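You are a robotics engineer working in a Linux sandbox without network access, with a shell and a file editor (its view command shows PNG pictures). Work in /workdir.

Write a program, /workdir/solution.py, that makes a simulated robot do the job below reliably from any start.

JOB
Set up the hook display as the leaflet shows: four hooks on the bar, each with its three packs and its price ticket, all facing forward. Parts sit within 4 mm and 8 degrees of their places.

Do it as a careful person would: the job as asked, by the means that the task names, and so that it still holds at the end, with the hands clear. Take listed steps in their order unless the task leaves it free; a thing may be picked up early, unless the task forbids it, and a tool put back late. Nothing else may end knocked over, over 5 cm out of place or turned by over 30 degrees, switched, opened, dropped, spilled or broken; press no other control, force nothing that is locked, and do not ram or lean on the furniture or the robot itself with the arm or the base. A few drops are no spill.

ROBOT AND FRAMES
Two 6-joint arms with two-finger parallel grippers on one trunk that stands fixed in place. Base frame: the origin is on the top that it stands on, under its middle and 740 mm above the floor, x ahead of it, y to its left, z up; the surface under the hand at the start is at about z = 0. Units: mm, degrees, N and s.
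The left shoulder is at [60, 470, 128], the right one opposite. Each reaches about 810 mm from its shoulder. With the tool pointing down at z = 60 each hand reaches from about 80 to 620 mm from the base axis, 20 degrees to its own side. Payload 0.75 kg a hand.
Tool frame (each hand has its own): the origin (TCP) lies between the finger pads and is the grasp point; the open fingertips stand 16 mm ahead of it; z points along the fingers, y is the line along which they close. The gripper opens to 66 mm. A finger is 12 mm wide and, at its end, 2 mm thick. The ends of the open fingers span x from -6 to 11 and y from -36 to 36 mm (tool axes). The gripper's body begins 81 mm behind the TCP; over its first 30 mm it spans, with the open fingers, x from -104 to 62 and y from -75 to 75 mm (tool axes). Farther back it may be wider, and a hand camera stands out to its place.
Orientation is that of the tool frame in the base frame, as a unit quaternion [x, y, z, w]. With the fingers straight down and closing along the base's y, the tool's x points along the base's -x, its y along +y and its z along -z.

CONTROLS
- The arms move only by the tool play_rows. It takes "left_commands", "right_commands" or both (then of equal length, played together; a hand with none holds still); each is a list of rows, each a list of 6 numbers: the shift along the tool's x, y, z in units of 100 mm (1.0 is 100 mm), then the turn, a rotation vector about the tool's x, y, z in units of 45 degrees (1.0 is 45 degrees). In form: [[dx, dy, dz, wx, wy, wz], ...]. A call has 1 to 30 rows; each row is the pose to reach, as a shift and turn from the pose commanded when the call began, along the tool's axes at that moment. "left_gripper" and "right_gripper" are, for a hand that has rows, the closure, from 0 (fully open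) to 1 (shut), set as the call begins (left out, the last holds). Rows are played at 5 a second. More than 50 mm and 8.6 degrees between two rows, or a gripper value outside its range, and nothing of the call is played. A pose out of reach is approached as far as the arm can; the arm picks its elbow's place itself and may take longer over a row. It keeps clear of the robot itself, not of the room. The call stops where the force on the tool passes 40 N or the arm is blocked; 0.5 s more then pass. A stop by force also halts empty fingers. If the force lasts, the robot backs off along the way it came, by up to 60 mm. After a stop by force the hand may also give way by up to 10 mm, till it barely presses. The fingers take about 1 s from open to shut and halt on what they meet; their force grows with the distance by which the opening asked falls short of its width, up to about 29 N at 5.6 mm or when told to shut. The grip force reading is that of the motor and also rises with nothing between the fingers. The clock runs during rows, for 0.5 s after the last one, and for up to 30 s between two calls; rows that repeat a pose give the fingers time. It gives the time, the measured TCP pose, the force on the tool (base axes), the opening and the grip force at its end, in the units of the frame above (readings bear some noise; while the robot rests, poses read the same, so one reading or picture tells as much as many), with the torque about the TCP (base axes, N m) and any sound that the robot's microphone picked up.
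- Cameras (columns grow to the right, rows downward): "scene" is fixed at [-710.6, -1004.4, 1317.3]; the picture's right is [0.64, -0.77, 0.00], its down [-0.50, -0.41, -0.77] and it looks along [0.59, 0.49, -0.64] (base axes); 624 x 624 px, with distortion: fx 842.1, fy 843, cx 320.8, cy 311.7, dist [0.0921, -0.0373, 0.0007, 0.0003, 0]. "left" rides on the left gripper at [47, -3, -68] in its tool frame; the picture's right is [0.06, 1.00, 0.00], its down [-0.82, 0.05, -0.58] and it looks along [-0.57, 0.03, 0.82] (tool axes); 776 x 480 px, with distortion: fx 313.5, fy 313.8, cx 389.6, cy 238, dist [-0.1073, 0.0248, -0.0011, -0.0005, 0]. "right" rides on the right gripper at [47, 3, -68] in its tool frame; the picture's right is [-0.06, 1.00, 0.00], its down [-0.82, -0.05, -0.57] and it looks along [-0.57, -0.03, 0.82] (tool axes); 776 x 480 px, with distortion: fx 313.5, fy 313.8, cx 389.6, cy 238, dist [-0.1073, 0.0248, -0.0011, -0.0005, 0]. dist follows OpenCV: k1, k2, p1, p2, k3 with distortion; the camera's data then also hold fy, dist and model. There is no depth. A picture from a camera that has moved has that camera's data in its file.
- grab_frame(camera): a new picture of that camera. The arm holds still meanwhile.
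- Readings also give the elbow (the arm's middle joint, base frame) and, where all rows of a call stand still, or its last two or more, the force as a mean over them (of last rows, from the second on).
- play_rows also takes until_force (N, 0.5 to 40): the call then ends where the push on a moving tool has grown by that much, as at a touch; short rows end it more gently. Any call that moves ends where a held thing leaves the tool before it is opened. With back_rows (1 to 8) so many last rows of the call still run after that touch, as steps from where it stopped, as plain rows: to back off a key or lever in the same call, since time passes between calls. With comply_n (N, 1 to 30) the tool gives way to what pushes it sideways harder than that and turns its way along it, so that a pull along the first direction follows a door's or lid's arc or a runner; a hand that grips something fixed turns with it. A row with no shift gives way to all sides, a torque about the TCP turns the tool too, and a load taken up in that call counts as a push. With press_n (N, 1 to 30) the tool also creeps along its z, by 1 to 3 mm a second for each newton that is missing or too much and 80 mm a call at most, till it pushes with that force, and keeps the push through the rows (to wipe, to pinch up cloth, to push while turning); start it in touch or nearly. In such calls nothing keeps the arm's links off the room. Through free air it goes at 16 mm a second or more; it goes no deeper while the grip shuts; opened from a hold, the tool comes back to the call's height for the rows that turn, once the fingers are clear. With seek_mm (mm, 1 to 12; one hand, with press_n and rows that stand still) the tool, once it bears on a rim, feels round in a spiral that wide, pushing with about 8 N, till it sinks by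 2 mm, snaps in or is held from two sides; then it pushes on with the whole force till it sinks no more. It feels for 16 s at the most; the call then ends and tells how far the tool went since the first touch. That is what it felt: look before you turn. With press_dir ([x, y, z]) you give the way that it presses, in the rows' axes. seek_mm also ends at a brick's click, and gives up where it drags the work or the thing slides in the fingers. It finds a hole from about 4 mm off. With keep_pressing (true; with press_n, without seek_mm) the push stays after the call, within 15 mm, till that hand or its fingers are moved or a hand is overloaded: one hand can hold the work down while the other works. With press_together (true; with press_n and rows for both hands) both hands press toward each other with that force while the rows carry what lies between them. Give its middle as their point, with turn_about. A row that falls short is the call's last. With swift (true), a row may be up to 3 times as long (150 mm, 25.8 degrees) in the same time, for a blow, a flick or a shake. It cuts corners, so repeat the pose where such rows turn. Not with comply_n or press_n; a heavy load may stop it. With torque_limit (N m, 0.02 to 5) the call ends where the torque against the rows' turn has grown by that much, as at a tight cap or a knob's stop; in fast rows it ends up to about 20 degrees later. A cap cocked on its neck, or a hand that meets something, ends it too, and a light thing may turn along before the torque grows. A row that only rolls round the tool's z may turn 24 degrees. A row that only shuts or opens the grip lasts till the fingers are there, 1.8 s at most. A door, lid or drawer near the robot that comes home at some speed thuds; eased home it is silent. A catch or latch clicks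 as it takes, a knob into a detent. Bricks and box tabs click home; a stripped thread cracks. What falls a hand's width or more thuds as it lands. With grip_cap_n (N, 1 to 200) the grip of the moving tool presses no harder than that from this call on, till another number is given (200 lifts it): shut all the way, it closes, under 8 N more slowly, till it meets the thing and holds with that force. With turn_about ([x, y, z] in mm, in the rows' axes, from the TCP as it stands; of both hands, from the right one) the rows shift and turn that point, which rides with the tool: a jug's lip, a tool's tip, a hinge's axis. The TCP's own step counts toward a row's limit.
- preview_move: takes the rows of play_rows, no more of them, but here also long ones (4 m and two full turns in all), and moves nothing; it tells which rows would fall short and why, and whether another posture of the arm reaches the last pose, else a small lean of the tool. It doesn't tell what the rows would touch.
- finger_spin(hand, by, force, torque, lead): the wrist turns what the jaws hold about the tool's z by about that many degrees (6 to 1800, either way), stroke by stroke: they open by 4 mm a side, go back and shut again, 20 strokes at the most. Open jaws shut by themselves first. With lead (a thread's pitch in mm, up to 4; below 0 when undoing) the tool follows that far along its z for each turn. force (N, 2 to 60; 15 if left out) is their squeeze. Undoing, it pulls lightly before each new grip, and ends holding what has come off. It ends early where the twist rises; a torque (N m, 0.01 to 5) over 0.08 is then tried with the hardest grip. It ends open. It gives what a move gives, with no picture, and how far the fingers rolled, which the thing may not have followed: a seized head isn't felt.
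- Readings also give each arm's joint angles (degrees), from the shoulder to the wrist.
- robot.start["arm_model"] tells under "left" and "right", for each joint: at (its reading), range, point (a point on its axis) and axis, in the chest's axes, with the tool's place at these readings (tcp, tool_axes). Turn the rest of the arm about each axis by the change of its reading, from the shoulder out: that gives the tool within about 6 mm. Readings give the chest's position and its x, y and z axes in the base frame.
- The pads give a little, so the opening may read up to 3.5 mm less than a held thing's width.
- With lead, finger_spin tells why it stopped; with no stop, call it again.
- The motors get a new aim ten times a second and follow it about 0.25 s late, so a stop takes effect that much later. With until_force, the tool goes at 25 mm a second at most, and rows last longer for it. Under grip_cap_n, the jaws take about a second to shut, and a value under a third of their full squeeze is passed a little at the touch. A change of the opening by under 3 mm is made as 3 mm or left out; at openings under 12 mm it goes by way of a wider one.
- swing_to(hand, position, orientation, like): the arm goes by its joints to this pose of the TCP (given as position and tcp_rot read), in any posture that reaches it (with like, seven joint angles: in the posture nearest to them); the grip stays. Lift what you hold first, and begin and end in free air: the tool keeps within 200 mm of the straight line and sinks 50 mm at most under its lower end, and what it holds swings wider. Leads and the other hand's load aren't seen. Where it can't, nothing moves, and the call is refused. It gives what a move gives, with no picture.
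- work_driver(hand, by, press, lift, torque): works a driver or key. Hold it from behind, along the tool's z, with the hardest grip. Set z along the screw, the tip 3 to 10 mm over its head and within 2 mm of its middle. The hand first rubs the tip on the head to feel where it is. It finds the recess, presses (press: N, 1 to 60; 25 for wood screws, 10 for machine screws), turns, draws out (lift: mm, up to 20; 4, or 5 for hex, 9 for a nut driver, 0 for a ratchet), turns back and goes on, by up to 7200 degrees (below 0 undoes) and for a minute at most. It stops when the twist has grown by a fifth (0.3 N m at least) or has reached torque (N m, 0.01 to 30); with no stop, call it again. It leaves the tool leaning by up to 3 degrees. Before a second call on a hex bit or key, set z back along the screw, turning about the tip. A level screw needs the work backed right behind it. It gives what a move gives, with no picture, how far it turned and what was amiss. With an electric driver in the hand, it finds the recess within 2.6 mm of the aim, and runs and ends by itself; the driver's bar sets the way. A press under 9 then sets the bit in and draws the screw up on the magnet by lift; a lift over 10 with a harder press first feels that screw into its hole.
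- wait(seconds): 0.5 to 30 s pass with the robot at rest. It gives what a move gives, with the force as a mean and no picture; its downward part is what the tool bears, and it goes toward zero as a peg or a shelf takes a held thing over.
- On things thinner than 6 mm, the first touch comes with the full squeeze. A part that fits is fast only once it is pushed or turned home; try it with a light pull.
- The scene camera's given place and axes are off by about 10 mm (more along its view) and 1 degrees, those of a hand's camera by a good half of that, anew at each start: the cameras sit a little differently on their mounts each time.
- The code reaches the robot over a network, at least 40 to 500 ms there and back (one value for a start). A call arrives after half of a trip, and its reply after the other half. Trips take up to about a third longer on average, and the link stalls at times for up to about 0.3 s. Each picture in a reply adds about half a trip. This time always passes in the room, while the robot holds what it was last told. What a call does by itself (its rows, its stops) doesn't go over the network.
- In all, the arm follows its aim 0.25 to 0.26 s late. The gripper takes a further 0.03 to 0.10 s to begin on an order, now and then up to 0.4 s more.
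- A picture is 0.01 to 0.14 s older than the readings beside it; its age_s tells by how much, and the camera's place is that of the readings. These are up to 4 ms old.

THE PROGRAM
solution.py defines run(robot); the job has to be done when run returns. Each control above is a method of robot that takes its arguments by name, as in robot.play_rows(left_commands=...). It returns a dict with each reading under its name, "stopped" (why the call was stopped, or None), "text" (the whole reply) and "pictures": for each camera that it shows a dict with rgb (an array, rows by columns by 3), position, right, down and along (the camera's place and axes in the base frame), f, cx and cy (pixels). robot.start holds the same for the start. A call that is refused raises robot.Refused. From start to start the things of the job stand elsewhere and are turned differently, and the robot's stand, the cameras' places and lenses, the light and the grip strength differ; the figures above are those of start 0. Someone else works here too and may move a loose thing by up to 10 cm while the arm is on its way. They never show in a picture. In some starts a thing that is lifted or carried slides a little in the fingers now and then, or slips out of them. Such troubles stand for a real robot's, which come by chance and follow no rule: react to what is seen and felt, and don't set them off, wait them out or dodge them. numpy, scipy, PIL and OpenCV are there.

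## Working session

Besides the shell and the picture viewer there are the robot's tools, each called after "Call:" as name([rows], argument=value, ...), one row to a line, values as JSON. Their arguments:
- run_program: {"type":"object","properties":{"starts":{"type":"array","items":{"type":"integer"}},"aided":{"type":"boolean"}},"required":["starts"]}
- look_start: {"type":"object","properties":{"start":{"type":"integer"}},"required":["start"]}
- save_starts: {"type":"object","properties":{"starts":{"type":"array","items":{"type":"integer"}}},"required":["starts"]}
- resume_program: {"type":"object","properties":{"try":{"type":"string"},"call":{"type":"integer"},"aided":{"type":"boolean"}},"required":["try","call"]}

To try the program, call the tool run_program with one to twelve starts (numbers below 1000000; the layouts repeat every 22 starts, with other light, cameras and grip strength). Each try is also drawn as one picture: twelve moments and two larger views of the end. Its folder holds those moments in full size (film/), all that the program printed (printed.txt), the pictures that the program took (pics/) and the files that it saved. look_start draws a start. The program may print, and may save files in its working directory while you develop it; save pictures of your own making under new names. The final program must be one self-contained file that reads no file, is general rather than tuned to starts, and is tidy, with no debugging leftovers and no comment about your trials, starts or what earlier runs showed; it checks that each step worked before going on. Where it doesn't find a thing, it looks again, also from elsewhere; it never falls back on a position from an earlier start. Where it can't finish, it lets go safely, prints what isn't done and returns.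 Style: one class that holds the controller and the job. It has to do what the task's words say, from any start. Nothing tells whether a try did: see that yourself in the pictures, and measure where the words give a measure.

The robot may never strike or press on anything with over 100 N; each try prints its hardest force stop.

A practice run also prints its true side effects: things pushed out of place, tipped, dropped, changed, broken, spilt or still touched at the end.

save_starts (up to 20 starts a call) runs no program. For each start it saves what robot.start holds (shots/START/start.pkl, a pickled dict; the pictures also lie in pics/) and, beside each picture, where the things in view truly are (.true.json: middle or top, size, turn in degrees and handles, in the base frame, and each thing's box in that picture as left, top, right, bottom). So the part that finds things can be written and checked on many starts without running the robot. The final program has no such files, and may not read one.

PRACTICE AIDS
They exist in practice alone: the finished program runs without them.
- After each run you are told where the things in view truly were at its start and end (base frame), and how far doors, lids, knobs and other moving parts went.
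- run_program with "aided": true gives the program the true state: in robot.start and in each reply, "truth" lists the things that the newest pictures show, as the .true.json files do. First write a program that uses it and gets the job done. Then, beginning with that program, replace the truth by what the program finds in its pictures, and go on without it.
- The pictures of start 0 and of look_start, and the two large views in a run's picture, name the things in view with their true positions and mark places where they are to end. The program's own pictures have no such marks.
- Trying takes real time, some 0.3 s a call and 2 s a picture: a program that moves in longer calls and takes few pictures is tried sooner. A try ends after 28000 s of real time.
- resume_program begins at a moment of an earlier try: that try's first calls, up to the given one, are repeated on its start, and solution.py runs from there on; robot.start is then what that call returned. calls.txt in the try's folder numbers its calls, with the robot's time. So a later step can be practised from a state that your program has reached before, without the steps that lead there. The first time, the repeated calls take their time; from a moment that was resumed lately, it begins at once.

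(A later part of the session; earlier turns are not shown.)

```bash
cd /workdir; sed -n 480,960p src/f_job.py
```

```text
        room, ways = Room(self.bench.obstacles(part) + [self.bench.display]), []
        for far, heading in itertools.product((60, 110, 160, 210), range(0, 360, 30)):
            end = shifted(part.pose, turn(Z * heading) @ X * far)
            met = (body for at in stepped([part.pose, end], 8)[2:] for _, body in room.gaps([(part.shape, at)], 1))
            if self.bench.on_table(end[:3, 3] - X * 60) and not any(met) and (share := freedom(end)) > 0.15:
                ways.append((8 * (1 - share) + far / 200, [shifted(end, Z * 12), end, part.pose]))
        return sorted(ways, key=lambda entry: entry[0])[:8]

    def dig_out(self, part):
        """A move that takes off a pack which hangs in the way to a part, or that drags a flat ticket
        out of a tight place."""
        @functools.cache
        def stations(*gone):
            return [Station(part.shape, way, bench.obstacles(part, *gone), cost=cost + 2 * len(gone))
                    for cost, way in ways]

        bench, moves = self.bench, []
        hung = [slot.part for slot in bench.slots[::-1] if slot.filled and slot.kind.name == 'pack']
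        source, packs = self.source(part, bench.obstacles(part, *hung)), Room(hung)
        if part.flat and self.drags < 6:
            ways, grips, margin = self.ways_out(part), touches(part), 4
        elif not part.flat and source.way and any(np.linalg.norm(pack.middle - part.middle) < 200 for pack in hung):
            for arm in self.arms * (not part.stuck):
                part.grips += source.improvise(arm, part.kind.holds, self.dice)
            ways, grips, margin = [(0, source.way)], part.kind.grips + part.grips, 25
        else:
            return None
        for arm, grip in itertools.product(self.arms, grips):
            tool = part.pose @ grip.tool
            if arm.slack(arm.joints(tool)) > 2 and source.rooms[0].clear(links := arm.links(tool, grip.opening), 2):
                met = [pack for _, pack in packs.gaps(links, margin) if pack]
                gone = [pack for pack in hung
                        if any(p.kind is pack.kind and p.middle[0] >= pack.middle[0] for p in met)]
                moves += [Move(grip.cost + part.misgiving(grip) + station.cost, arm, part, grip, (station,))
                          for station in stations(*gone) if all(pack.moves < 5 for pack in gone)]
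        move = cheapest(moves, 30)
        part.stuck = move is not None
        for pack in hung if move else ():
            if pack not in move.stations[0].bodies:
                return self.relay(pack, part.middle - X * 160)
        return move if part.flat else None

    def is_stuck(self, part):
        """Whether a part has to be dug out. A flat ticket has to if the fingers cannot get it, or if
        packs are about to cover it."""
        if part.stuck or len(part.snags) > 2:
            return True
        beneath = gap(part.shape, shifted(part.pose, Z * 100), DISPLAY, self.bench.display.pose, 10) < 10
        return part.flat and (beneath and self.due()[0].kind.name == 'pack' or not any(feasible(self.pickups(part))))

    def in_the_way(self, part):
        """Whether a loose part would hinder the display, or be hard to reach once that is full."""
        bench = self.bench
        if part.kind.name == 'ticket' and not part.stuck or part.failures > 5:
            return False
        distance = gap(part.shape, part.pose, DISPLAY, bench.display.pose, 150)
        if distance < 42 or part.stuck:
            return True
        if not part.reachable and (distance < 150 or part.middle[0] > bench.origin[0]):
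            bodies = bench.fixed + bench.bounds + [bench.display]
            part.reachable = not part.grips and self.awkwardness(part, bodies) < 3.5
            return not part.reachable and not any(slot.filled for slot in bench.steps[1])
        return False

    def due(self):
        """The empty slots of the leaflet's first unfinished step."""
        for step in self.bench.steps:
            slots = [slot for slot in step if slot.failures < 6 and self.bench.is_open(slot)]
            if slots:
                return slots
        return []

    def next_move(self, slots):
        """What hinders is cleared away first; then the parts that are due go to their slots."""
        held = [arm.load for arm in self.arms if arm.load]
        loose = [part for part in self.bench.loose() if part.moves < 7 and not held]
        hindering = sorted(filter(self.in_the_way, loose), key=lambda part: (part.failures, -part.middle[2]))
        wanted = sorted((part for part in held or loose if any(slot.kind is part.kind for slot in slots)),
                        key=lambda part: part.failures + part.moves)
        deliver = functools.partial(self.delivery, slots=slots)
        deliver_well = functools.partial(deliver, bearable=4.5)
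        pass_on = functools.partial(self.relay, makeshift=False)
        direct = ((deliver_well, [wanted]), (pass_on, [part for part in wanted if part.kind.name != 'ticket']),
                  (self.handover, [part for part in wanted if len(part.snags) < 4 or not held]), (deliver, [wanted]))
        for planner, parts in (*direct, (self.relay, held)) if held else (
                (self.dig_out, filter(self.is_stuck, loose)),
                (self.examine, hindering), (deliver_well, [hindering] * (len(hindering) == 1)),
                (functools.partial(self.unblock, margin=1), [part for part in hindering if part.grips]),
                (self.clear_away, hindering), (self.unblock, hindering), *direct,
                (self.examine, wanted), (self.unblock, wanted),
                (self.relay, [part for part in wanted if not part.moves or part.pose[2, 2] < 0.9]),
                (self.clear_middle, wanted), (self.relay, wanted), (self.dig_out, wanted)):
            move = next(filter(None, map(planner, parts)), None)
            if move:
                return move
        return None

    # -------------------------------------------------------------------------------- handling

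    def approach(self, arm, part, grip, tool):
        """The grip, the part's way up and the hand's way in, for the part as it was last seen. A grip
        that was searched for is refined from how the tool is turned. A part that has no room to turn
        square in the fingers leaves the way the hand came."""
        if part not in self.bench.parts:
            raise Setback(f'a {part.kind} is not where it was')
        source = self.source(part)
        if source.way is None:
            raise Setback(f'a {part.kind} is caught')
        if grip.hold:
            grip = grip.hold.grip(grip.shares, (inverse(part.pose) @ tool)[:3, :3])
            for step in (1, 1, 2, 1):
                if source.rate(arm, grip) + 0.1 * grip.skew < 8:
                    grip = source.polish(arm, grip, step, self.dice)[1]
        outside = source.way_in(arm, grip)
        if outside is None:
            raise Setback(f'the hand no longer fits at a {part.kind}')
        squared = source.way[0] @ grip.tool @ inverse(grip.other)
        if grip.skew > 10 and not source.rooms[0].clear([(part.shape, squared)], 0):
            return grip, way_up(part, source.bodies, (outside - part.pose @ grip.tool)[:3, 3]) or source.way, outside
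        return grip, source.way, outside

    def take(self, arm, part, grip):
        """Looks at a part from afar and from near, grips it and lifts it."""
        grip, way, outside = self.approach(arm, part, grip, part.pose @ grip.tool)
        near, giver, slot = arm.reach(outside), self.other(arm), part.slot
        tools = [shifted(outside, Z * up - outside[:3, 2] * back) for back in (20, 50, 80, 110, 140) for up in (0, 40)]
        tools += [arm.frames(near - [0, back, 0, 0, 0, 0])[5] for back in (10, 16)]
        tools += self.outlooks(arm, part.surroundings(), tilts=(-25, 60 if giver.load else 30))
        if abs(arm.width - 66) > 3:
            self.set_fingers(arm, 66)
        _, joints = self.vantage({arm: tools}, part.surroundings(), near)
        if joints is not None:
            self.travel(arm, joints)
            self.look(arm)
        for _ in range(3):
            grip, way, outside = self.approach(arm, part, grip, outside)
            if abs(arm.width - grip.opening) > 3:
                self.set_fingers(arm, grip.opening)
            self.travel(arm, arm.reach(outside))
            before, part.nearest = part.pose, np.inf
            view = self.look(arm)
            grip, way, outside = self.approach(arm, part, grip, outside)
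            if part.seen == view.number and np.linalg.norm(difference(part.pose, before)) < 7:
                break
        else:
            if not giver.load:
                self.bench.forget(part)
            raise Setback(f'a {part.kind} does not show clearly')
        self.grasp(arm, part, grip, outside)
        if giver.load:
            self.let_go(giver, Station(part.shape, way, self.bench.obstacles() + arm.bodies()[1:]))
        else:
            self.lift(arm, way, slot)
        self.look(arm)

    def lift(self, arm, way, slot):
        """Draws the load free along its way up. One that does not come along is left where it was."""
        part, tools = arm.load, [shifted(arm.tool, (at - way[-1])[:3, 3]) for at in way[::-1]]
        try:
            self.glide(arm, tools[1:])
            if np.linalg.norm(difference(tools[-1], arm.tool)) > 15:
                raise Setback(f'a {part.kind} is held fast')
        except Setback:
            if arm.load:
                self.glide(arm, tools[:1], touching=True)
                self.let_go(arm, Station(part.shape, way[-1:], self.bench.obstacles(), slot))
                part.moves += 1
            raise

    def grasp(self, arm, part, grip, outside):
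        """Goes in from a pose outside and closes the fingers on a part. Fingertips that are to be
        near the table are set down on it."""
        tool = part.pose @ grip.tool
        above = shifted(tool, Z * max(3 - lowest(hand(tool, grip.opening)), 0))
        self.glide(arm, [outside, above] if np.linalg.norm(difference(outside, arm.tool)) > 4 else [above])
        if np.linalg.norm(self.settle(arm, above, 1.6)) < 5:
            if above[2, 3] > tool[2, 3]:
                self.glide(arm, [between(above, tool, 1.8)], 3, True)
            self.shut_fingers(arm, part.kind.squeeze(grip))
        if not grip.least < arm.width < grip.width + 2.5:
            self.set_fingers(arm, grip.opening)
            self.glide(arm, [outside])
            part.question()
            self.look(arm)
            raise Setback(f'the fingers missed a {part.kind}')
        arm.load, arm.grip = part, grip.closed(inverse(arm.tool) @ tool, arm.width)
        if part.slot:
            part.slot.part, part.slot = None, None

    def let_go(self, arm, station):
        """Opens the fingers and draws the hand back."""
        part, grip = arm.load, copy.copy(arm.grip)
        outside, tool = station.way_in(arm, grip), station.way[-1] @ grip.tool
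        arm.load = None
        part.leave(station.slot)
        self.set_fingers(arm, grip.opening, part.kind.squeeze(grip))
        self.glide(arm, [shifted(arm.tool, -28 * tool[:3, 2] if outside is None else (outside - tool)[:3, 3])])

    def drag(self, arm, part, grip, way):
        """Sets the shut fingertips on a flat ticket and draws it along the table. It is then looked for anew."""
        outside, end, above = (at @ grip.tool for at in way)
        self.drags += 1
        self.set_fingers(arm, 0)
        self.travel(arm, arm.reach(outside))
        self.look(arm)
        self.glide(arm, [above])
        self.settle(arm, above, 2)
        self.glide(arm, [shifted(tool, Z * -10) for tool in (above, end)], 7, True)
        self.glide(arm, [outside])
        if part in self.bench.parts:
            part.pose = way[1]
            self.bench.forget(part)

    def keep_watch(self, arm):
        """Brings the other hand to where its camera faces this one's load."""
        watcher, part = self.other(arm), arm.load
        self.set_fingers(watcher, 66)
        points = apply(part.pose, part.kind.skin[part.kind.normals[:, 0] < -0.9][::6] * 1.3 - X * 2)
        tools = [tool for _ in range(5) for tool in self.outlooks(watcher, points, 50, (20, 80), (190, 340))
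                 if part.shows_face(tool @ watcher.mount, 0.6)]
        joints = self.vantage({watcher: tools}, points)[1]
        if joints is not None:
            self.go(watcher, joints)

    def find_load(self, arm):
        """Whether the pictures show just how the load is held. For a ticket, that takes the other hand's camera."""
        part, watcher, view = arm.load, self.other(arm), self.look(arm)
        for attempt in range(4 if part.kind.name == 'ticket' else 0):
            if attempt or not watcher.away:
                self.keep_watch(arm)
            view = self.look(watcher)
            if part.seen == view.number:
                break
        return part.seen == view.number

    def reassess(self, arm, station):
        """Looks at the load and at where it is to go. Returns that station as it is then known."""
        part, slot = arm.load, station.slot
        if slot is None:
            self.look(arm)
        elif not self.find_load(arm):
            arm.grip = arm.grip.slid(arm.width)
            raise Setback(f'the {part.kind} does not show in the hand')
        elif part.kind is HOOKS and not arm.view.located:
            self.take_bearings(arm)
            raise Setback('the bar is not where it was expected')
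        station = Station(part.shape, slot.way() if slot else station.way, self.bench.obstacles(), slot)
        free = self.bench.is_open(slot) if slot else station.rooms[0].clear([(part.shape, station.way[0])], 10)
        if not free or station.way_in(arm, arm.grip) is None:
            raise Setback(f'the {part.kind} cannot be put down as it is held')
        return station

    def put(self, arm, station):
        """Brings the load to a slot, a spot or the other hand, lets go of it there and looks at it."""
        part, slot, taking = arm.load, station.slot, station.taking
        self.travel(arm, arm.reach(station.way[0] @ arm.grip.tool))
        for _ in range(4):
            station = self.reassess(arm, station)
            miss = np.linalg.norm(difference(station.way[0], part.pose, part.shape.middle))
            if miss < 6:
                break
            if miss < 15:
                self.carry(arm, station.way[:1])
            else:
                self.travel(arm, arm.reach(station.way[0] @ arm.grip.tool))
        if taking:
            self.take(taking.arm, part, taking.grip)
            return
        if slot:
            self.mount(arm, slot)
        else:
            self.set_down(arm, station.way[-1])
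        self.let_go(arm, station)
        self.look(arm)

    def carry(self, arm, way, within=None):
        """Moves the load through some poses of its own. Returns by how much it misses the last."""
        if np.linalg.norm(difference(way[0], arm.load.pose)[3:]) > 25:
            raise Setback(f'the {arm.load.kind} has turned in the hand')
        self.glide(arm, [at @ arm.grip.tool for at in way], 10)
        return self.align(arm, way[-1], within)

    def align(self, arm, at, within=None):
        """By how much the load misses a pose, after it was brought to within some mm of it."""
        tool, point = at @ arm.grip.tool, apply(inverse(arm.grip.tool), arm.load.kind.point)
        return difference(tool, arm.tool, point)[:3] if within is None else self.settle(arm, tool, within, point)

    def lower(self, arm, at, rise):
        """Moves the load slowly to some mm above a pose. Returns how much higher it stays."""
        self.glide(arm, [at @ pose(Z * rise) @ arm.grip.tool], 3, True)
        return -self.align(arm, at @ pose(Z * rise))[2]

    def set_down(self, arm, at):
        """Sets the load on the table."""
        self.carry(arm, [shifted(at, Z * 6)], 2.5)
        self.lower(arm, shifted(at, Z * -1.5), 0)
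        arm.load.pose = pose(arm.load.pose[:3, 3] * [1, 1, 0] + at[:3, 3] * Z, at[:3, :3])

    def shed(self, arm):
        """Gets rid of the load: on a free spot if one can be reached from the parking place, else
        near that, wherever it can be brought down lowest."""
        def sunk(tool):
            while (joints := arm.reach(shifted(tool, Z * -3))) is not None and room.clear(arm.laden(joints), 2):
                tool = shifted(tool, Z * -3)
            return tool

        self.go(arm, arm.parked)
        part, room = arm.load, Room(self.bench.obstacles())
        part.failures += 1
        if part.failures < 6 and (move := self.relay(part)):
            self.put(arm, move.stations[0])
            return
        above = min((shifted(arm.tool, (x, y, 0)) for x in (0, 50, 100) for y in (0, 60, -60, 120, -120)),
                    key=lambda tool: sunk(tool)[2, 3])
        arm.away = True
        self.glide(arm, [above, sunk(above)])
        self.let_go(arm, Station(part.shape, [part.pose], self.bench.obstacles()))

    def mount(self, arm, slot):
        """Fits the load into a slot, or else backs out along the way it came."""
        part, slot.visited = arm.load, True
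        try:
            {'hook': self.seat, 'pack': self.thread, 'ticket': self.insert}[part.kind.name](arm, slot)
        except Setback:
            if arm.load:
                way = slot.way()
                far = np.linalg.norm(np.array(way + [part.pose])[:, :3, 3] - way[-1][:3, 3], axis=1)
                back = way[max(np.sum(far > far[-1]) - 1, 0)::-1]
                self.carry(arm, [pose(at[:3, 3], part.pose[:3, :3]) for at in back], 3)
            raise

    def seat(self, arm, slot):
        """Lowers a hook into its notch on the bar."""
        way = slot.way()
        for _ in range(4):
            self.carry(arm, way[1:2], 2)
            self.look(arm)
            self.align(arm, way[1], (1, 0.8, 3))
            if self.lower(arm, way[2], 8) < 4:
                self.fine_tune(arm, slot)
                self.look(arm)
                if arm.load.pose[2, 3] < way[2][2, 3] + 2.5:
                    return
        raise Setback('a hook does not go onto the bar')

    def thread(self, arm, slot):
        """Slides a pack along the prong to its place."""
        way = slot.way()
        self.align(arm, way[0], (4, 1.5, 1.5))
        for stage in (way[1:3], way[3:4]):
            if np.linalg.norm(self.carry(arm, stage)) > 6:
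                raise Setback('a pack does not go onto the prong')
        self.look(arm)
        self.fine_tune(arm, slot)

    def fine_tune(self, arm, slot):
        """Brings a hook to the very middle of its notch, or a pack to its very place along the prong."""
        end = slot.way()[-1]
        if slot.kind is HOOKS:
            self.carry(arm, [shifted(end, Z * 3)], (3, 0.5, 3))
            self.lower(arm, end, -1.5)
        else:
            self.carry(arm, [end], (0.5, 1.8, 1.5))

    def insert(self, arm, slot):
        """Sticks a ticket into its hook. It taps about, ever more widely, till the stem sinks in, while
        the other hand watches."""
        target, scatter = self.target(slot, arm.load), np.array([1, 1.3, 0]) * (1 + min(slot.failures, 2) / 2)
        for tap in range(24):
            self.carry(arm, slot.way()[1:2])
            if tap % 3 == 0:
                self.reassess(arm, target)
            end = slot.way()[-1] @ pose(self.dice.normal(size=3) * scatter * min(tap / 12, 0.9))
            if np.linalg.norm(self.carry(arm, [end @ pose(Z * 16)], (0.8, 0.8, 2))) > 5:
                break
            if all(self.lower(arm, end, rise) < stuck for rise, stuck in ((9, 2), (5, 3), (-1, 6))):
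                if self.find_load(arm) and np.linalg.norm(self.align(arm, slot.way()[-1])) < 5:
                    return
        raise Setback('a ticket does not go into its hook')

    def correct(self, slot):
        """Takes hold of a part that sits too far off its place, and sets it right. Packs on the
        same prong give way to the fingers. A ticket is drawn out, to be stuck in anew."""
        part = slot.part
        slot.adjustments += 1
        if part.kind.name == 'ticket':
            if move := cheapest(self.pickups(part)):
                self.take(move.arm, part, move.grip)
            return
        mates = [other for other in self.bench.parts if other.placed and other.kind is part.kind and slot.hook]
        station = Station(part.shape, [part.pose], self.bench.obstacles(part, *mates), slot)
        move = cheapest([Move(grip.cost + travel_length(arm.angles, arm.joints(part.pose @ grip.tool)) / 100,
                              arm, part, grip, (station,)) for arm in self.arms for grip in part.kind.firm])
        if move:
            arm, outside = move.arm, station.way_in(move.arm, move.grip)
            self.set_fingers(arm, move.grip.opening)
            self.travel(arm, arm.reach(outside))
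            part.nearest = np.inf
            self.look(arm)
            if slot.filled and slot.astray(self.bench.covered(slot)):
                self.grasp(arm, part, move.grip, outside)
                try:
                    self.carry(arm, [shifted(part.pose, Z * 3)])
                    self.look(arm)
                    self.fine_tune(arm, slot)
                finally:
                    if arm.load:
                        self.let_go(arm, station)
                self.look(arm)

    # ------------------------------------------------------------------------------------ work

    def advance(self):
        """Makes one move toward the finished display. False once there is none left to make."""
        bench, holder = self.bench, next((arm for arm in self.arms if arm.load), None)
        if not holder:
            self.survey()
            for slot in bench.astray():
                self.correct(slot)
                return True
        slots = self.due()
        if not slots:
            return False
        move = self.next_move(slots)
        if move is None:
            if holder:
                self.shed(holder)
            else:
                bench.start_over(slots)
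            return True
        station = move.stations[0]
        try:
            if move.grip.width == 0:
                self.drag(move.arm, move.part, move.grip, station.way)
                return True
            if not move.arm.load:
                self.take(move.arm, move.part, move.grip)
            if station.way_in(move.arm, copy.copy(move.arm.grip)) is not None:
                self.put(move.arm, station)
        except Setback:
            (station.slot if move.arm.load and station.slot else move.part).failures += 1
            move.part.snags.append(move.grip)
            raise
        return True

    def work(self):
        for _ in range(120):
            try:
                if self.knocks > 3 or not self.advance():
                    break
            except Setback as setback:
                print(f'Setback: {setback}.')

    def finish(self):
        """Puts down what is still held, gets the hands clear and tells how things stand."""
        for arm in sorted(self.arms, key=lambda arm: not arm.load) * 7:
            try:
                if arm.load:
                    self.shed(arm)
                if arm.away:
                    self.go(arm, arm.parked)
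            except Setback as setback:
                print(f'Setback: {setback}.')
        undone = [slot.name for slot in self.bench.slots if not slot.done]
        print('Not done: ' + ', '.join(undone) + '.' if undone else 'The display is set up.')

    def run(self):
        if not self.get_ready():
            print('Not done: the stand is nowhere to be seen.')
            return
        self.work()
        self.bench.doubt_all()
        self.work()
        self.finish()


def run(robot):
    Job(robot).run()
```

```bash
cd /workdir; cat src/b_things.py
```

```text
# --------------------------------------------------------------------------------------- things

COLOURS = ('green', 'blue', 'red', 'yellow')  # from left to right on the leaflet
NOTCHES = (135, 45, -45, -135)  # along the bar, from its middle
PACK_SIZES = {'green': (50, 104), 'blue': (46, 124), 'red': (44, 134), 'yellow': (48, 114)}
HUES = {  # middle and span of the hue; least saturation where it is vivid, and where it has a sheen
    'green': (85, 24, 0.33, 0.24), 'blue': (213, 16, 0.23, 0.19),
    'red': (5, 16, 0.33, 0.24), 'yellow': (45, 11, 0.5, 0.3)}
TABLE_COLOUR = np.array([0.89, 1, 0.95])  # red, green and blue
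PACK_PLACES = (17, 45, 73)  # of each pack's middle, in front of its hook's plate
HALF_TURN = pose(rotation=turn(Z * 180))
HEADSTAND = pose(Z * 33, turn(X * 180))  # of a ticket: its card stays where it is
TOLERANCE = (4, 8)  # mm and degrees
BAR_TOP = 205.0
FIRM = 2  # grips that cost less than this are good enough to fit a part
HEADROOM = 150.0  # no loose thing is as tall as this
HANG = 21.3  # from the middle of the prong down to the carton that hangs on it
PLATE = 8.2  # from the middle of a hook's head to its front
PRONG = np.array([(-PLATE, 0, -17.2), (-96.7, 0, -14.3), (-108.3, 0, -9.6)])  # root, bend and tip


def on_prong(ahead):
    """The middle of the prong, so far in front of the plate."""
    return PRONG[0] + unit(PRONG[1] - PRONG[0]) * ahead


def stand_shape():
    """Origin: on the table under the middle of the bar."""
    top = BAR_TOP
    solids = [prism([(-5, 173), (5, 173), (5, top - 3), (2.5, top), (-2.5, top), (-5, top - 3)], 1, -190.5, 190.5),
              block((13, 18), (-190.5, 190.5), (2.5, 182.4))]
    for s in (1, -1):
        solids += [block((-9.7, 20), (s * 190.5, s * 205.5), (2.5, 208.1)),
                   block((-135.5, 35.4), (s * 183, s * 213.6), (0, 2.5))]
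        solids += [prism([(y + s * 16.9, top), (y + s * 24, top), (y + s * 21.5, top + 4.9),
                          (y + s * 19.4, top + 4.9)], 0, -5, 5) for y in NOTCHES]
    return Shape(solids, 1.0, may_graze=True)


def rail_shape():
    solids = [block((-5, 5), (-120.5, 120.5), (43, 71.8))]
    for s in (1, -1):
        solids += [block((-7.7, 7.7), (s * 120.5, s * 129.6), (2.5, 78)),
                   block((-30.3, 30.3), (s * 112.8, s * 137.1), (0, 2.5))]
    return Shape(solids, 1.5, may_graze=True)


def leaflet_shape():
    """Origin: the middle of its lower edge. Only its front is used to find it."""
    shape = Shape([prism([(0, 2), (190, 0), (152, 264)], 1, -215, 215)], 1.5)
    shape.real &= shape.points @ (264, 0, -152) < 1
    return shape


def hook_shape():
    """Origin: the middle of the seat that rests on the bar."""
    wide = (-15, 15)
    return Shape([block((-PLATE, -5.5), wide, (-30, 0)),
                  prism([(5.5, 0), (PLATE, 0), (PLATE, -16.2), (7.3, -16.2), (5.5, -13.7)], 1, *wide),
                  block((-PLATE, -2), wide, (0, 16)), block((2, PLATE), wide, (0, 16)),
                  block((-2, 2), (10.7, 15), (0, 16)), block((-2, 2), (-15, -10.7), (0, 16)),
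                  block((-2, 2), (-10.7, 10.7), (0, 2)),
                  rod(PRONG[0], PRONG[1] - X / 2, 2.5), rod(PRONG[1], PRONG[2], 2.5)], 0.7)


def pack_shape(width, height):
    """Origin: the middle of the carton's top, where the tab with the hole stands."""
    solids = [block((-13, 13), (-width / 2, width / 2), (32.3 - height, 0)), block((-1, 1), (-8, 8), (0, 6))]
    for s in (1, -1):
        solids += [block((-1, 1), (s * 8, s * (width / 2 - 2)), (0, 32.3)),
                   prism([(0, 25), (s * 8, 17), (s * 8, 32.3), (0, 32.3)], 0, -1, 1)]
    return Shape(solids, 0.8)


def ticket_shape():
    """Origin: the middle of the card's lower edge, where the stem begins."""
    return Shape([block((-1.5, 1.5), (-31, 31), (0, 33)), block((-1.5, 1.5), (-10, 10), (-13, 0))], 0.7)


def finger_shape(side):
    """One finger in tool axes, with its pad at y = 0."""
    rings = np.array([[(-2.5, 0, 16), (7.5, 0, 16), (7.5, 1.5, 16), (-2.5, 1.5, 16)],
                      [(-14.8, 3.4, -18.5), (14.1, 3.8, -18.5), (14.4, 16.9, -18.5), (-14.8, 16.9, -18.5)],
                      [(-28, 6, -54), (28, 5, -54), (28, 26, -54), (-28, 26, -54)],
                      [(-24, 6, -81), (24, 5, -81), (24, 28, -81), (-24, 28, -81)]]) * [1, side, 1]
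    shape = Shape([Solid(a, b) for a, b in zip(rings, rings[1:])], 0.5, may_graze=True)
    shape.real &= shape.points[:, 2] > -17
    return shape


def fingers(width):
    return [(FINGERS[side], pose(Y * side * width / 2)) for side in (1, -1)]


def hand(tool, width):
    return [(shape, tool @ at) for shape, at in fingers(width)] + [(HAND, tool)]


STAND, HOOK = stand_shape(), hook_shape()
RACK = Shape([block((-50, 50), (-85, 85), (0, 15.7))], 1, may_graze=True)
FIXTURES = {  # each with the place, from the stand, near which it is looked for, and how widely
    'rail': (rail_shape(), (50, 385, 0), 6), 'rack': (RACK, (5, -365, 0), 6),
    'leaflet': (leaflet_shape(), (85, -410, 0), 18)}
RACK_SOCKETS = [(x, y, 17) for x in (-28, 28) for y in (-48, 48)]
TABLE = np.array([(-500, -650), (300, 650)])  # its corners, from the stand
DISPLAY = Shape([block((-112, 10), (-162, 162), (60, 225))], 4)  # the space that hooks and packs will fill
SIDES = [Shape([block(x, (-190, 190), (0, 182))], 8) for x in ((13, 150), (-120, 18))]  # the panel, and beyond it
WALL = Shape([block((300, 340), (-900, 900), (0, 700))], 50)
MAST = Shape([rod((-10, 0, 0), (-10, 0, 95), 58), rod((0, 0, 80), (-170, 0, 640), 42)], 6)
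SOCKET = Shape([rod((0, 0, 0), (0, 0, 14), 112), rod((0, 0, 0), (0, 0, 170), 74),
                block((-190, 0), (-70, 70), (0, 60))], 6)
SELF_GUARD = Shape([rod((0, 0, 0), (0, 0, 90), 118)], 6)  # where the robot does not let its own hand go
NEIGHBOURS = Shape([block((-420, 300), y, (0, z)) for y, z in (((655, 700), 45), ((695, 1100), 130),
                                                               ((-800, -655), 30), ((-1100, -800), 300))], 25)
FINGERTIP = np.array([2.5, 0, 16])  # its middle, in tool axes
FINGERS = {side: finger_shape(side) for side in (1, -1)}
YOKE = Shape([block((-26, 26), (-77, 77), (-108, -80))], 4)
HAND = Shape(YOKE.solids + [block((-40, 38), (-28, 28), (-100, -81)), block((36, 66), (-15, 15), (-96, -63)),
                            block((-107, -36), (-26, 26), (-146, -96)), block((-41, 22), (-28, 28), (-140, -100))], 4)
SQUARE = np.array([(-1, -1, 1), (1, -1, 1), (1, 1, 1), (-1, 1, 1)])
SPINE = Shape([block((-3, 3), (-3, 3), (-200, 10))], 4)  # the hand's middle line
WRIST = Shape([block((-41, 19), (-30, 30), (22, 62)), block((-20, 20), (-32, 32), (-26, 22))], 4)
CUFF = Shape([block((-23, 23), (-43, 27), (-113, -42)), block((-22, 22), (-28, 28), (-42, 20))], 4)
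FOREARM = Shape([Solid(SQUARE * (32, 42, 40), SQUARE * (19, 19, 195)), block((-32, 32), (-42, 42), (-30, 40))], 4)
UPPER_ARM = Shape([rod((0, 0, 140), (0, 0, 320), 42)], 8)


class Grip:
    """A way to hold a part: the tool's pose in the part's frame, and the width between the pads.
    Fingers that meet the part askew may turn it square as they close, which gives the other pose."""

    def __init__(self, tip, axes, width, cost, skew=(0, 0, 0), hold=None, shares=None):
        self.hold, self.shares = hold, shares  # what it was made from, unless it is a usual one
        self.tool = pose(tip - axes @ FINGERTIP, axes)
        self.other = nudged(self.tool, np.r_[0, 0, 0, skew], tip)
        self.skew, self.cost = np.linalg.norm(skew), cost
        slant = math.radians(min(self.skew, 60))
        self.width = width / math.cos(slant) + 14 * math.tan(slant)
        self.opening = min(self.width + (22 if cost < FIRM else 13), 66)
        self.least = max(width - 4.5, 0.3 * width)  # below this reading the fingers are empty

    def suits(self, other):
        """Whether one hand can hold the part in this way while the other holds it in that."""
        room = Room([Body(*link) for link in hand(shifted(self.tool, Z * 1000), self.opening)])
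        return room.clear(hand(shifted(other.tool, Z * 1000), other.opening), 9)

    def closed(self, miss, width):
        """The grip as it is once the fingers, which missed their aim a little, have shut to a width."""
        grip = copy.copy(self)
        if width < (self.least + self.width) / 2:
            grip.tool, grip.other = self.other, self.tool
        grip.tool, grip.width = grip.tool @ inverse(pose(miss[:3, 3] * [1, 0, 1], turn(turn_of(miss) * Y))), width
        return grip

    def squared(self):
        """The nearest pose of the tool in which the fingers lie square on both faces of the part."""
        closing = self.tool[:3, 1]
        tip = apply(self.tool, FINGERTIP)
        return nudged(self.tool, np.r_[-tip * X, np.degrees(np.cross(closing, X * np.sign(closing[0])))], tip)

    def slid(self, width):
        """The grip once the part has slid so far that the fingers hold a narrower piece of it."""
        grip = copy.copy(self)
        grip.width, grip.least, grip.cost = width, max(width - 3, 0.3 * width), FIRM
        return grip


def fan(centre, depth, closing, width, cost, angles, straight=-Z):
    """Grips that close along one axis and come from several directions, the camera either side."""
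    grips = []
    for a, side in itertools.product(angles, (1, -1)):
        approach = turn(closing * -a) @ straight
        axes = np.array([np.cross(closing * side, approach), closing * side, approach]).T
        grips.append(Grip(centre + approach * depth, axes, width, cost + 0.2 * (side < 0) + min(abs(a - 10), 90) / 60))
    return grips


def touches(ticket):
    """Poses of the shut fingers, as grips, with their tips just above a ticket that lies flat."""
    grips, points = [], itertools.cycle([(0, 0, 14), (0, -22, 9), (0, 22, 9), (0, -22, 24), (0, 22, 24)])
    for heading, tilt, roll in itertools.product(range(0, 360, 15), (12, 25, 35, 41, 46, 50), range(0, 360, 10)):
        axes, point = pointing(heading, tilt) @ turn(Z * roll), next(points)
        tip = point + ticket.pose[2, :3] * (6 + 5 * abs(axes[2, 0]))
        grip = Grip(tip, ticket.pose[:3, :3].T @ axes, 0, tilt / 50 + abs(point[1]) / 40)
        grip.opening = 0
        if lowest([(HAND, ticket.pose @ grip.tool)]) > 14:
            grips.append(grip)
    return grips


class Hold(collections.namedtuple('Hold', 'low high normal width skew')):
    """Two opposite faces, or a rod along x if there is no normal, that fingers can pinch: the box
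    where their tips may be, and how far askew they may come."""

    def grip(self, shares, axes):
        closing = axes[:, 1]
        if self.normal is None:
            tip, normal = self.low + (self.high - self.low) * shares[0] + 4 * axes[:, 2], unit(closing * [0, 1, 1])
        else:
            tip = self.low + np.subtract(self.high, self.low) * shares
            normal = self.normal * np.sign(closing @ self.normal)
        skew = angle(closing, normal)
        cost = FIRM + 0.7 + (skew / 27) ** 2
        return Grip(tip, axes, self.width, cost, unit(np.cross(closing, normal)) * skew, self, shares)


class Kind:
    """A kind of part: its looks, the ways it rests (the usual first) and the ways to hold it, the point
    of it that matters in fitting it, and the play (mm and degrees) that it has once it is fitted."""

    def __init__(self, name, colour, shape, rests, grips, holds, *, squeezes, point, play):
        self.name, self.colour, self.shape, self.holds = name, colour, shape, holds
        self.squeezes, self.point, self.play = squeezes, np.array(point, float), np.array(play)
        self.rests = np.array([grounded(shape, turn(Y * pitch) @ turn(X * roll)) for roll, pitch in rests])
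        self.skin, self.normals = shape.skin(500)
        self.printed = np.zeros(len(self.skin), bool)
        real = np.flatnonzero(shape.real)
        self.sample = real[np.argsort(shape.rank[real])[:300 if colour is None else 130]]
        room = Room([Body(shape, pose(Z * 1000))])
        self.grips = [grip for grip in grips if room.clear(hand(shifted(grip.tool, Z * 1000), grip.opening), 4)]
        self.firm = [grip for grip in self.grips if grip.cost < FIRM]

    def squeeze(self, grip):
        """How hard the fingers may press: one force for a thin wall, one for anything else."""
        return self.squeezes[bool(grip.width > 6)]

    def __str__(self):
        return ' '.join(filter(None, (self.colour, self.name)))


def hook_kind():
    around = range(-180, 180, 15)
    grips = (fan((0, 0, 12), 5.5, Y, 30, 0, range(-20, 56, 5)) + fan((0, 0, 5), 3, Y, 30, 0.5, around)
             + fan((0, 0, 6), 5, X, 2 * PLATE, 1, around))
    for a in range(0, 360, 30):
        grips += fan(on_prong(30), 6, turn(X * a) @ Y, 5.2, 2.5, (-30, 0, 30), turn(X * a) @ -Z)
    holds = [Hold((-3, 0, -9), (3, 0, 9), Y, 30, 14), Hold((0, -7, -9), (0, 7, 9), X, 2 * PLATE, 40),
             Hold(on_prong(12), PRONG[1], None, 5.2, 55), Hold(PRONG[1], PRONG[1:].mean(0), None, 5.2, 45)]
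    return Kind('hook', None, HOOK, [(0, -8.7), (0, 0), (90, 0), (-90, 0), (180, -13), (0, 48), (0, 90)], grips, holds,
                squeezes=(200, 200), point=(0, 0, -12), play=(0.5, 2, 0.2, 0.3, 0.8, 1))


def pack_kind(colour):
    width, height = PACK_SIZES[colour]
    around, half = range(-120, 121, 15), width / 2
    grips = (fan((0, 0, -6), 8, Y, width, 0.3, range(-40, 41, 5)) + fan((0, 0, -16), 6, Y, width, 0, around)
             + fan((0, 0, -14), 8, X, 26, 1, around))
    for side in (1, -1):
        grips += fan((0, side * (half - 9), 26), 7, X, 2, 3, range(-60, 61, 15))
        grips += fan((0, side * (half - 10), -16), 6, X, 26, 1.2, [side * a for a in range(45, 121, 15)])
    holds = [Hold((0, 9 - half, 8), (0, half - 9, 25), X, 2, 52), Hold((-5, 0, 42 - height), (5, 0, -9), Y, width, 12),
             Hold((0, 13 - half, 42 - height), (0, half - 13, -9), X, 26, 25)]
    kind = Kind('pack', colour, pack_shape(width, height), [(0, 0), (0, 90), (90, 0)], grips, holds,
                squeezes=(18, 12), point=Z * HANG, play=(3, 2, 0.6, 2, 0.6, 2))
    kind.printed = (abs(kind.normals[:, 0]) > 0.9) & (kind.skin[:, 2] < 0)
    return kind


def ticket_kind(colour):
    grips = [grip for y in (0, -17, 17) for grip in fan((0, y, 17), 8, X, 3, abs(y) / 40, range(-60, 61, 10))]
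    for y, side, a in itertools.product((-22, 22), (1, -1), range(-60, 61, 15)):
        depth = (1.3 - 5 * abs(math.sin(math.radians(a)))) / math.cos(math.radians(a))
        grips += fan((0, y, 16.5), depth, Z, 33, 3 + abs(a) / 40, [a], X * side)
    for side in (1, -1):
        grips += fan((0, side * 21, 13), 6, X, 3, 2.5, range(side * 90, side * 226, side * 15))
    holds = [Hold((0, -24, 6), (0, 24, 27), X, 3, 15)]
    kind = Kind('ticket', colour, ticket_shape(), [(0, 90), (0, 0), (90, 0), (180, 0)], grips, holds,
                squeezes=(200, 7), point=(0, 0, -13), play=(0.6, 1.5, 0.4, 0.6, 2, 2))
    kind.printed = (abs(kind.normals[:, 0]) > 0.9) & (kind.skin[:, 2] > 0)
    return kind


HOOKS = hook_kind()
PACKS = {colour: pack_kind(colour) for colour in COLOURS}
TICKETS = {colour: ticket_kind(colour) for colour in COLOURS}
COUNTS = {HOOKS: 4, **{kind: 3 for kind in PACKS.values()}, **{kind: 1 for kind in TICKETS.values()}}


class Part(Body):
    """A hook, pack or ticket."""

    def __init__(self, kind, at):
        super().__init__(kind.shape, at)
        self.kind = kind
        self.slot = None  # its place on the display, once it is there
        self.front = 0.0  # evidence that the printed front is where its pose says
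        self.nearest = np.inf  # distance of the picture that its pose comes from
        self.seen = -1  # number of the last picture that showed it
        self.doubt_left = 1.0  # falls as pictures bear it out
        self.reachable = False  # known to stay within reach while the display fills
        self.stuck = False  # where it has to be dug out
        self.grips = []  # those found for where it is now, beyond the usual ones
        self.snags = []  # grips that failed there
        self.allowance = 0  # how much less room than usual the arm has to do with there
        self.looks, self.moves, self.searches, self.failures = 0, 0, 0, 0

    def surroundings(self):
        """Some points just off its surface."""
        return apply(self.pose, (self.kind.skin + 2 * self.kind.normals)[::len(self.kind.skin) // 12])

    def shows_face(self, camera, least=0.35):
        """Whether a camera at some pose sees its front or back, rather than its edge."""
        return abs(unit(camera[:3, 3] - self.middle) @ self.pose[:3, 0]) > least

    def leave(self, slot):
        """Notes that it was put down, in a slot or on the table."""
        self.slot, self.nearest, self.reachable, self.stuck = slot, np.inf, False, False
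        self.grips, self.snags, self.searches, self.allowance = [], [], 0, 0
        self.moves += 1
        if slot:
            slot.part = self
            slot.sightings.clear()

    def question(self):
        """Has it looked at again before it is believed."""
        self.doubt_left, self.looks = 0.5, 0

    def misgiving(self, grip):
        """What a grip costs for being like those that failed."""
        return sum(3 * max((np.sum(grip.tool[:3, :3] * snag.tool[:3, :3]) - 1) / 2, 0) ** 8 for snag in self.snags)

    @property
    def placed(self):
        return self.slot is not None and self.slot.kind is self.kind and self.pose[0, 0] > 0

    @property
    def flat(self):
        """Whether it is a ticket that lies flat on the table."""
        return self.kind.name == 'ticket' and self.middle[2] < 7

    @property
    def trusted(self):
        return self.doubt_left < 0.25 or self.looks > 4

    @property
    def unsure(self):
        return not self.trusted or self.kind.colour is not None and self.front < 0.6 and self.looks < 4


class Slot:
    """A place on the display. Those of packs and tickets belong to that of a hook."""

    def __init__(self, kind, place, name, hook=None):
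        self.kind, self.name, self.hook = kind, name, hook
        self.place = np.array(place, float)  # for a hook on the table, else on the hook
        self.part = None
        self.visited = False  # by a hand with a part for it
        self.sightings = collections.deque(maxlen=5)  # the part's poses in the latest good pictures
        self.failures, self.adjustments = 0, 0

    @property
    def filled(self):
        return self.part is not None and self.part.placed

    @property
    def nominal(self):
        return pose(self.place + (self.hook.place if self.hook else 0))

    def rest(self):
        """The pose in which its part comes to rest, on its hook as that now hangs."""
        if self.hook is None:
            return pose(self.place + (-0.4, 0, 0), turn(Y * -1.9))
        at = (self.hook.part.pose if self.hook.part else self.hook.rest()) @ pose(self.place)
        return pose(np.r_[self.nominal[0, 3], at[1:3, 3]]) if self.kind.name == 'pack' else at

    def way(self):
        """The poses that a part passes on its way in."""
        if self.hook is None:
            return [pose(self.place + step) for step in ((-24, 0, 25), (-0.5, 0, 22), (0, 0, 0))]
        if self.kind.name == 'ticket':
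            return [self.rest() @ pose(Z * rise) for rise in (30, 18, 0)]
        tip, bend = apply(self.hook.part.pose if self.hook.part else self.hook.rest(), [PRONG[2], PRONG[1]])
        end = self.rest()[:3, 3]
        return [pose(point) for point in (tip - (20, 0, 13), tip - Z * 13, bend - Z * 14, end + Z * 6, end + Z * 2)]

    def record(self, at):
        """Notes a pose in which its part was seen. One unlike those before calls for more looks."""
        self.sightings.append(at)
        if np.linalg.norm((difference(at, self.nominal, self.kind.shape.middle) - self.error())[:3]) > 3.5:
            self.part.question()

    def error(self):
        """Shift and turn of its part from where it belongs, as the latest pictures agree on it."""
        return np.median([difference(at, self.nominal, self.kind.shape.middle)
                          for at in self.sightings or [self.part.pose]], axis=0)

    def consensus(self):
        """The pose on which those pictures agree."""
        return nudged(self.nominal, self.error(), apply(self.nominal, self.kind.shape.middle))

    @property
    def done(self):
        return self.filled and (np.linalg.norm(self.error().reshape(2, 3), axis=1) < TOLERANCE).all()

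    def astray(self, covered):
        """Whether its part should be set right. Until it is covered by what comes after it, that
        is so when it is near the limits; a hook has to leave most of the tolerance to its packs."""
        error = self.error()
        if self.kind is HOOKS:
            return error[2] > 1 or not covered and abs(error[1]) > 1.1
        if self.kind.name == 'pack':
            return not self.done or abs(error[0]) > (2.7 if covered else 1.8) or abs(error[5]) > TOLERANCE[1] - 1
        return error[2] > 3 or np.linalg.norm(error[3:]) > TOLERANCE[1] - 0.5


def display_slots(origin):
    """All places in the leaflet's steps: hooks, three rounds of packs, tickets."""
    hooks = [Slot(HOOKS, origin + (0, y, BAR_TOP), f'hook {k + 1}') for k, y in enumerate(NOTCHES)]
    steps = [[Slot(PACKS[colour], on_prong(ahead) - Z * HANG, f'{colour} pack {k + 1}', hook)
              for colour, hook in zip(COLOURS, hooks)] for k, ahead in enumerate(PACK_PLACES)]
    tickets = [Slot(TICKETS[colour], (0, 0, 16), f'{colour} ticket', hook) for colour, hook in zip(COLOURS, hooks)]
    return [hooks] + steps + [tickets]
```

```bash
cd /workdir; for d in runs/052_* runs/049_*; do echo "$d $(grep -c leant $d/calls.txt) $(wc -l < $d/calls.txt)"; done; grep leant runs/052_start163/calls.txt | head -5; cat dev/sub.py; cat dev/build.sh
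```

```text
runs/052_start154 0 735
runs/052_start155 0 730
runs/052_start156 0 793
runs/052_start157 0 922
runs/052_start158 0 772
runs/052_start159 0 785
runs/052_start160 0 689
runs/052_start161 0 745
runs/052_start162 0 875
runs/052_start163 0 1709
runs/052_start164 0 796
runs/052_start165 0 762
runs/049_start142 0 704
runs/049_start143 0 767
runs/049_start144 0 708
runs/049_start145 0 1031
runs/049_start146 0 693
runs/049_start147 0 856
runs/049_start148 0 739
runs/049_start149 0 1885
runs/049_start150 0 876
runs/049_start151 0 776
runs/049_start152 0 718
runs/049_start153 0 1137
def sub(f,a,b):
    f='/workdir/src/'+f if '/' not in f else f
    s=open(f).read(); assert s.count(a)==1,(f,a,s.count(a)); open(f,'w').write(s.replace(a,b))

def block(f,start,end,new):
    f='/workdir/src/'+f if '/' not in f else f
    s=open(f).read(); assert s.count(start)==1,(start,s.count(start)); i=s.index(start); j=s.index(end,i+1) if end else len(s)
    open(f,'w').write(s[:i]+new+s[j:])
#!/bin/bash
cd /workdir; cat src/*.py > core.py
```

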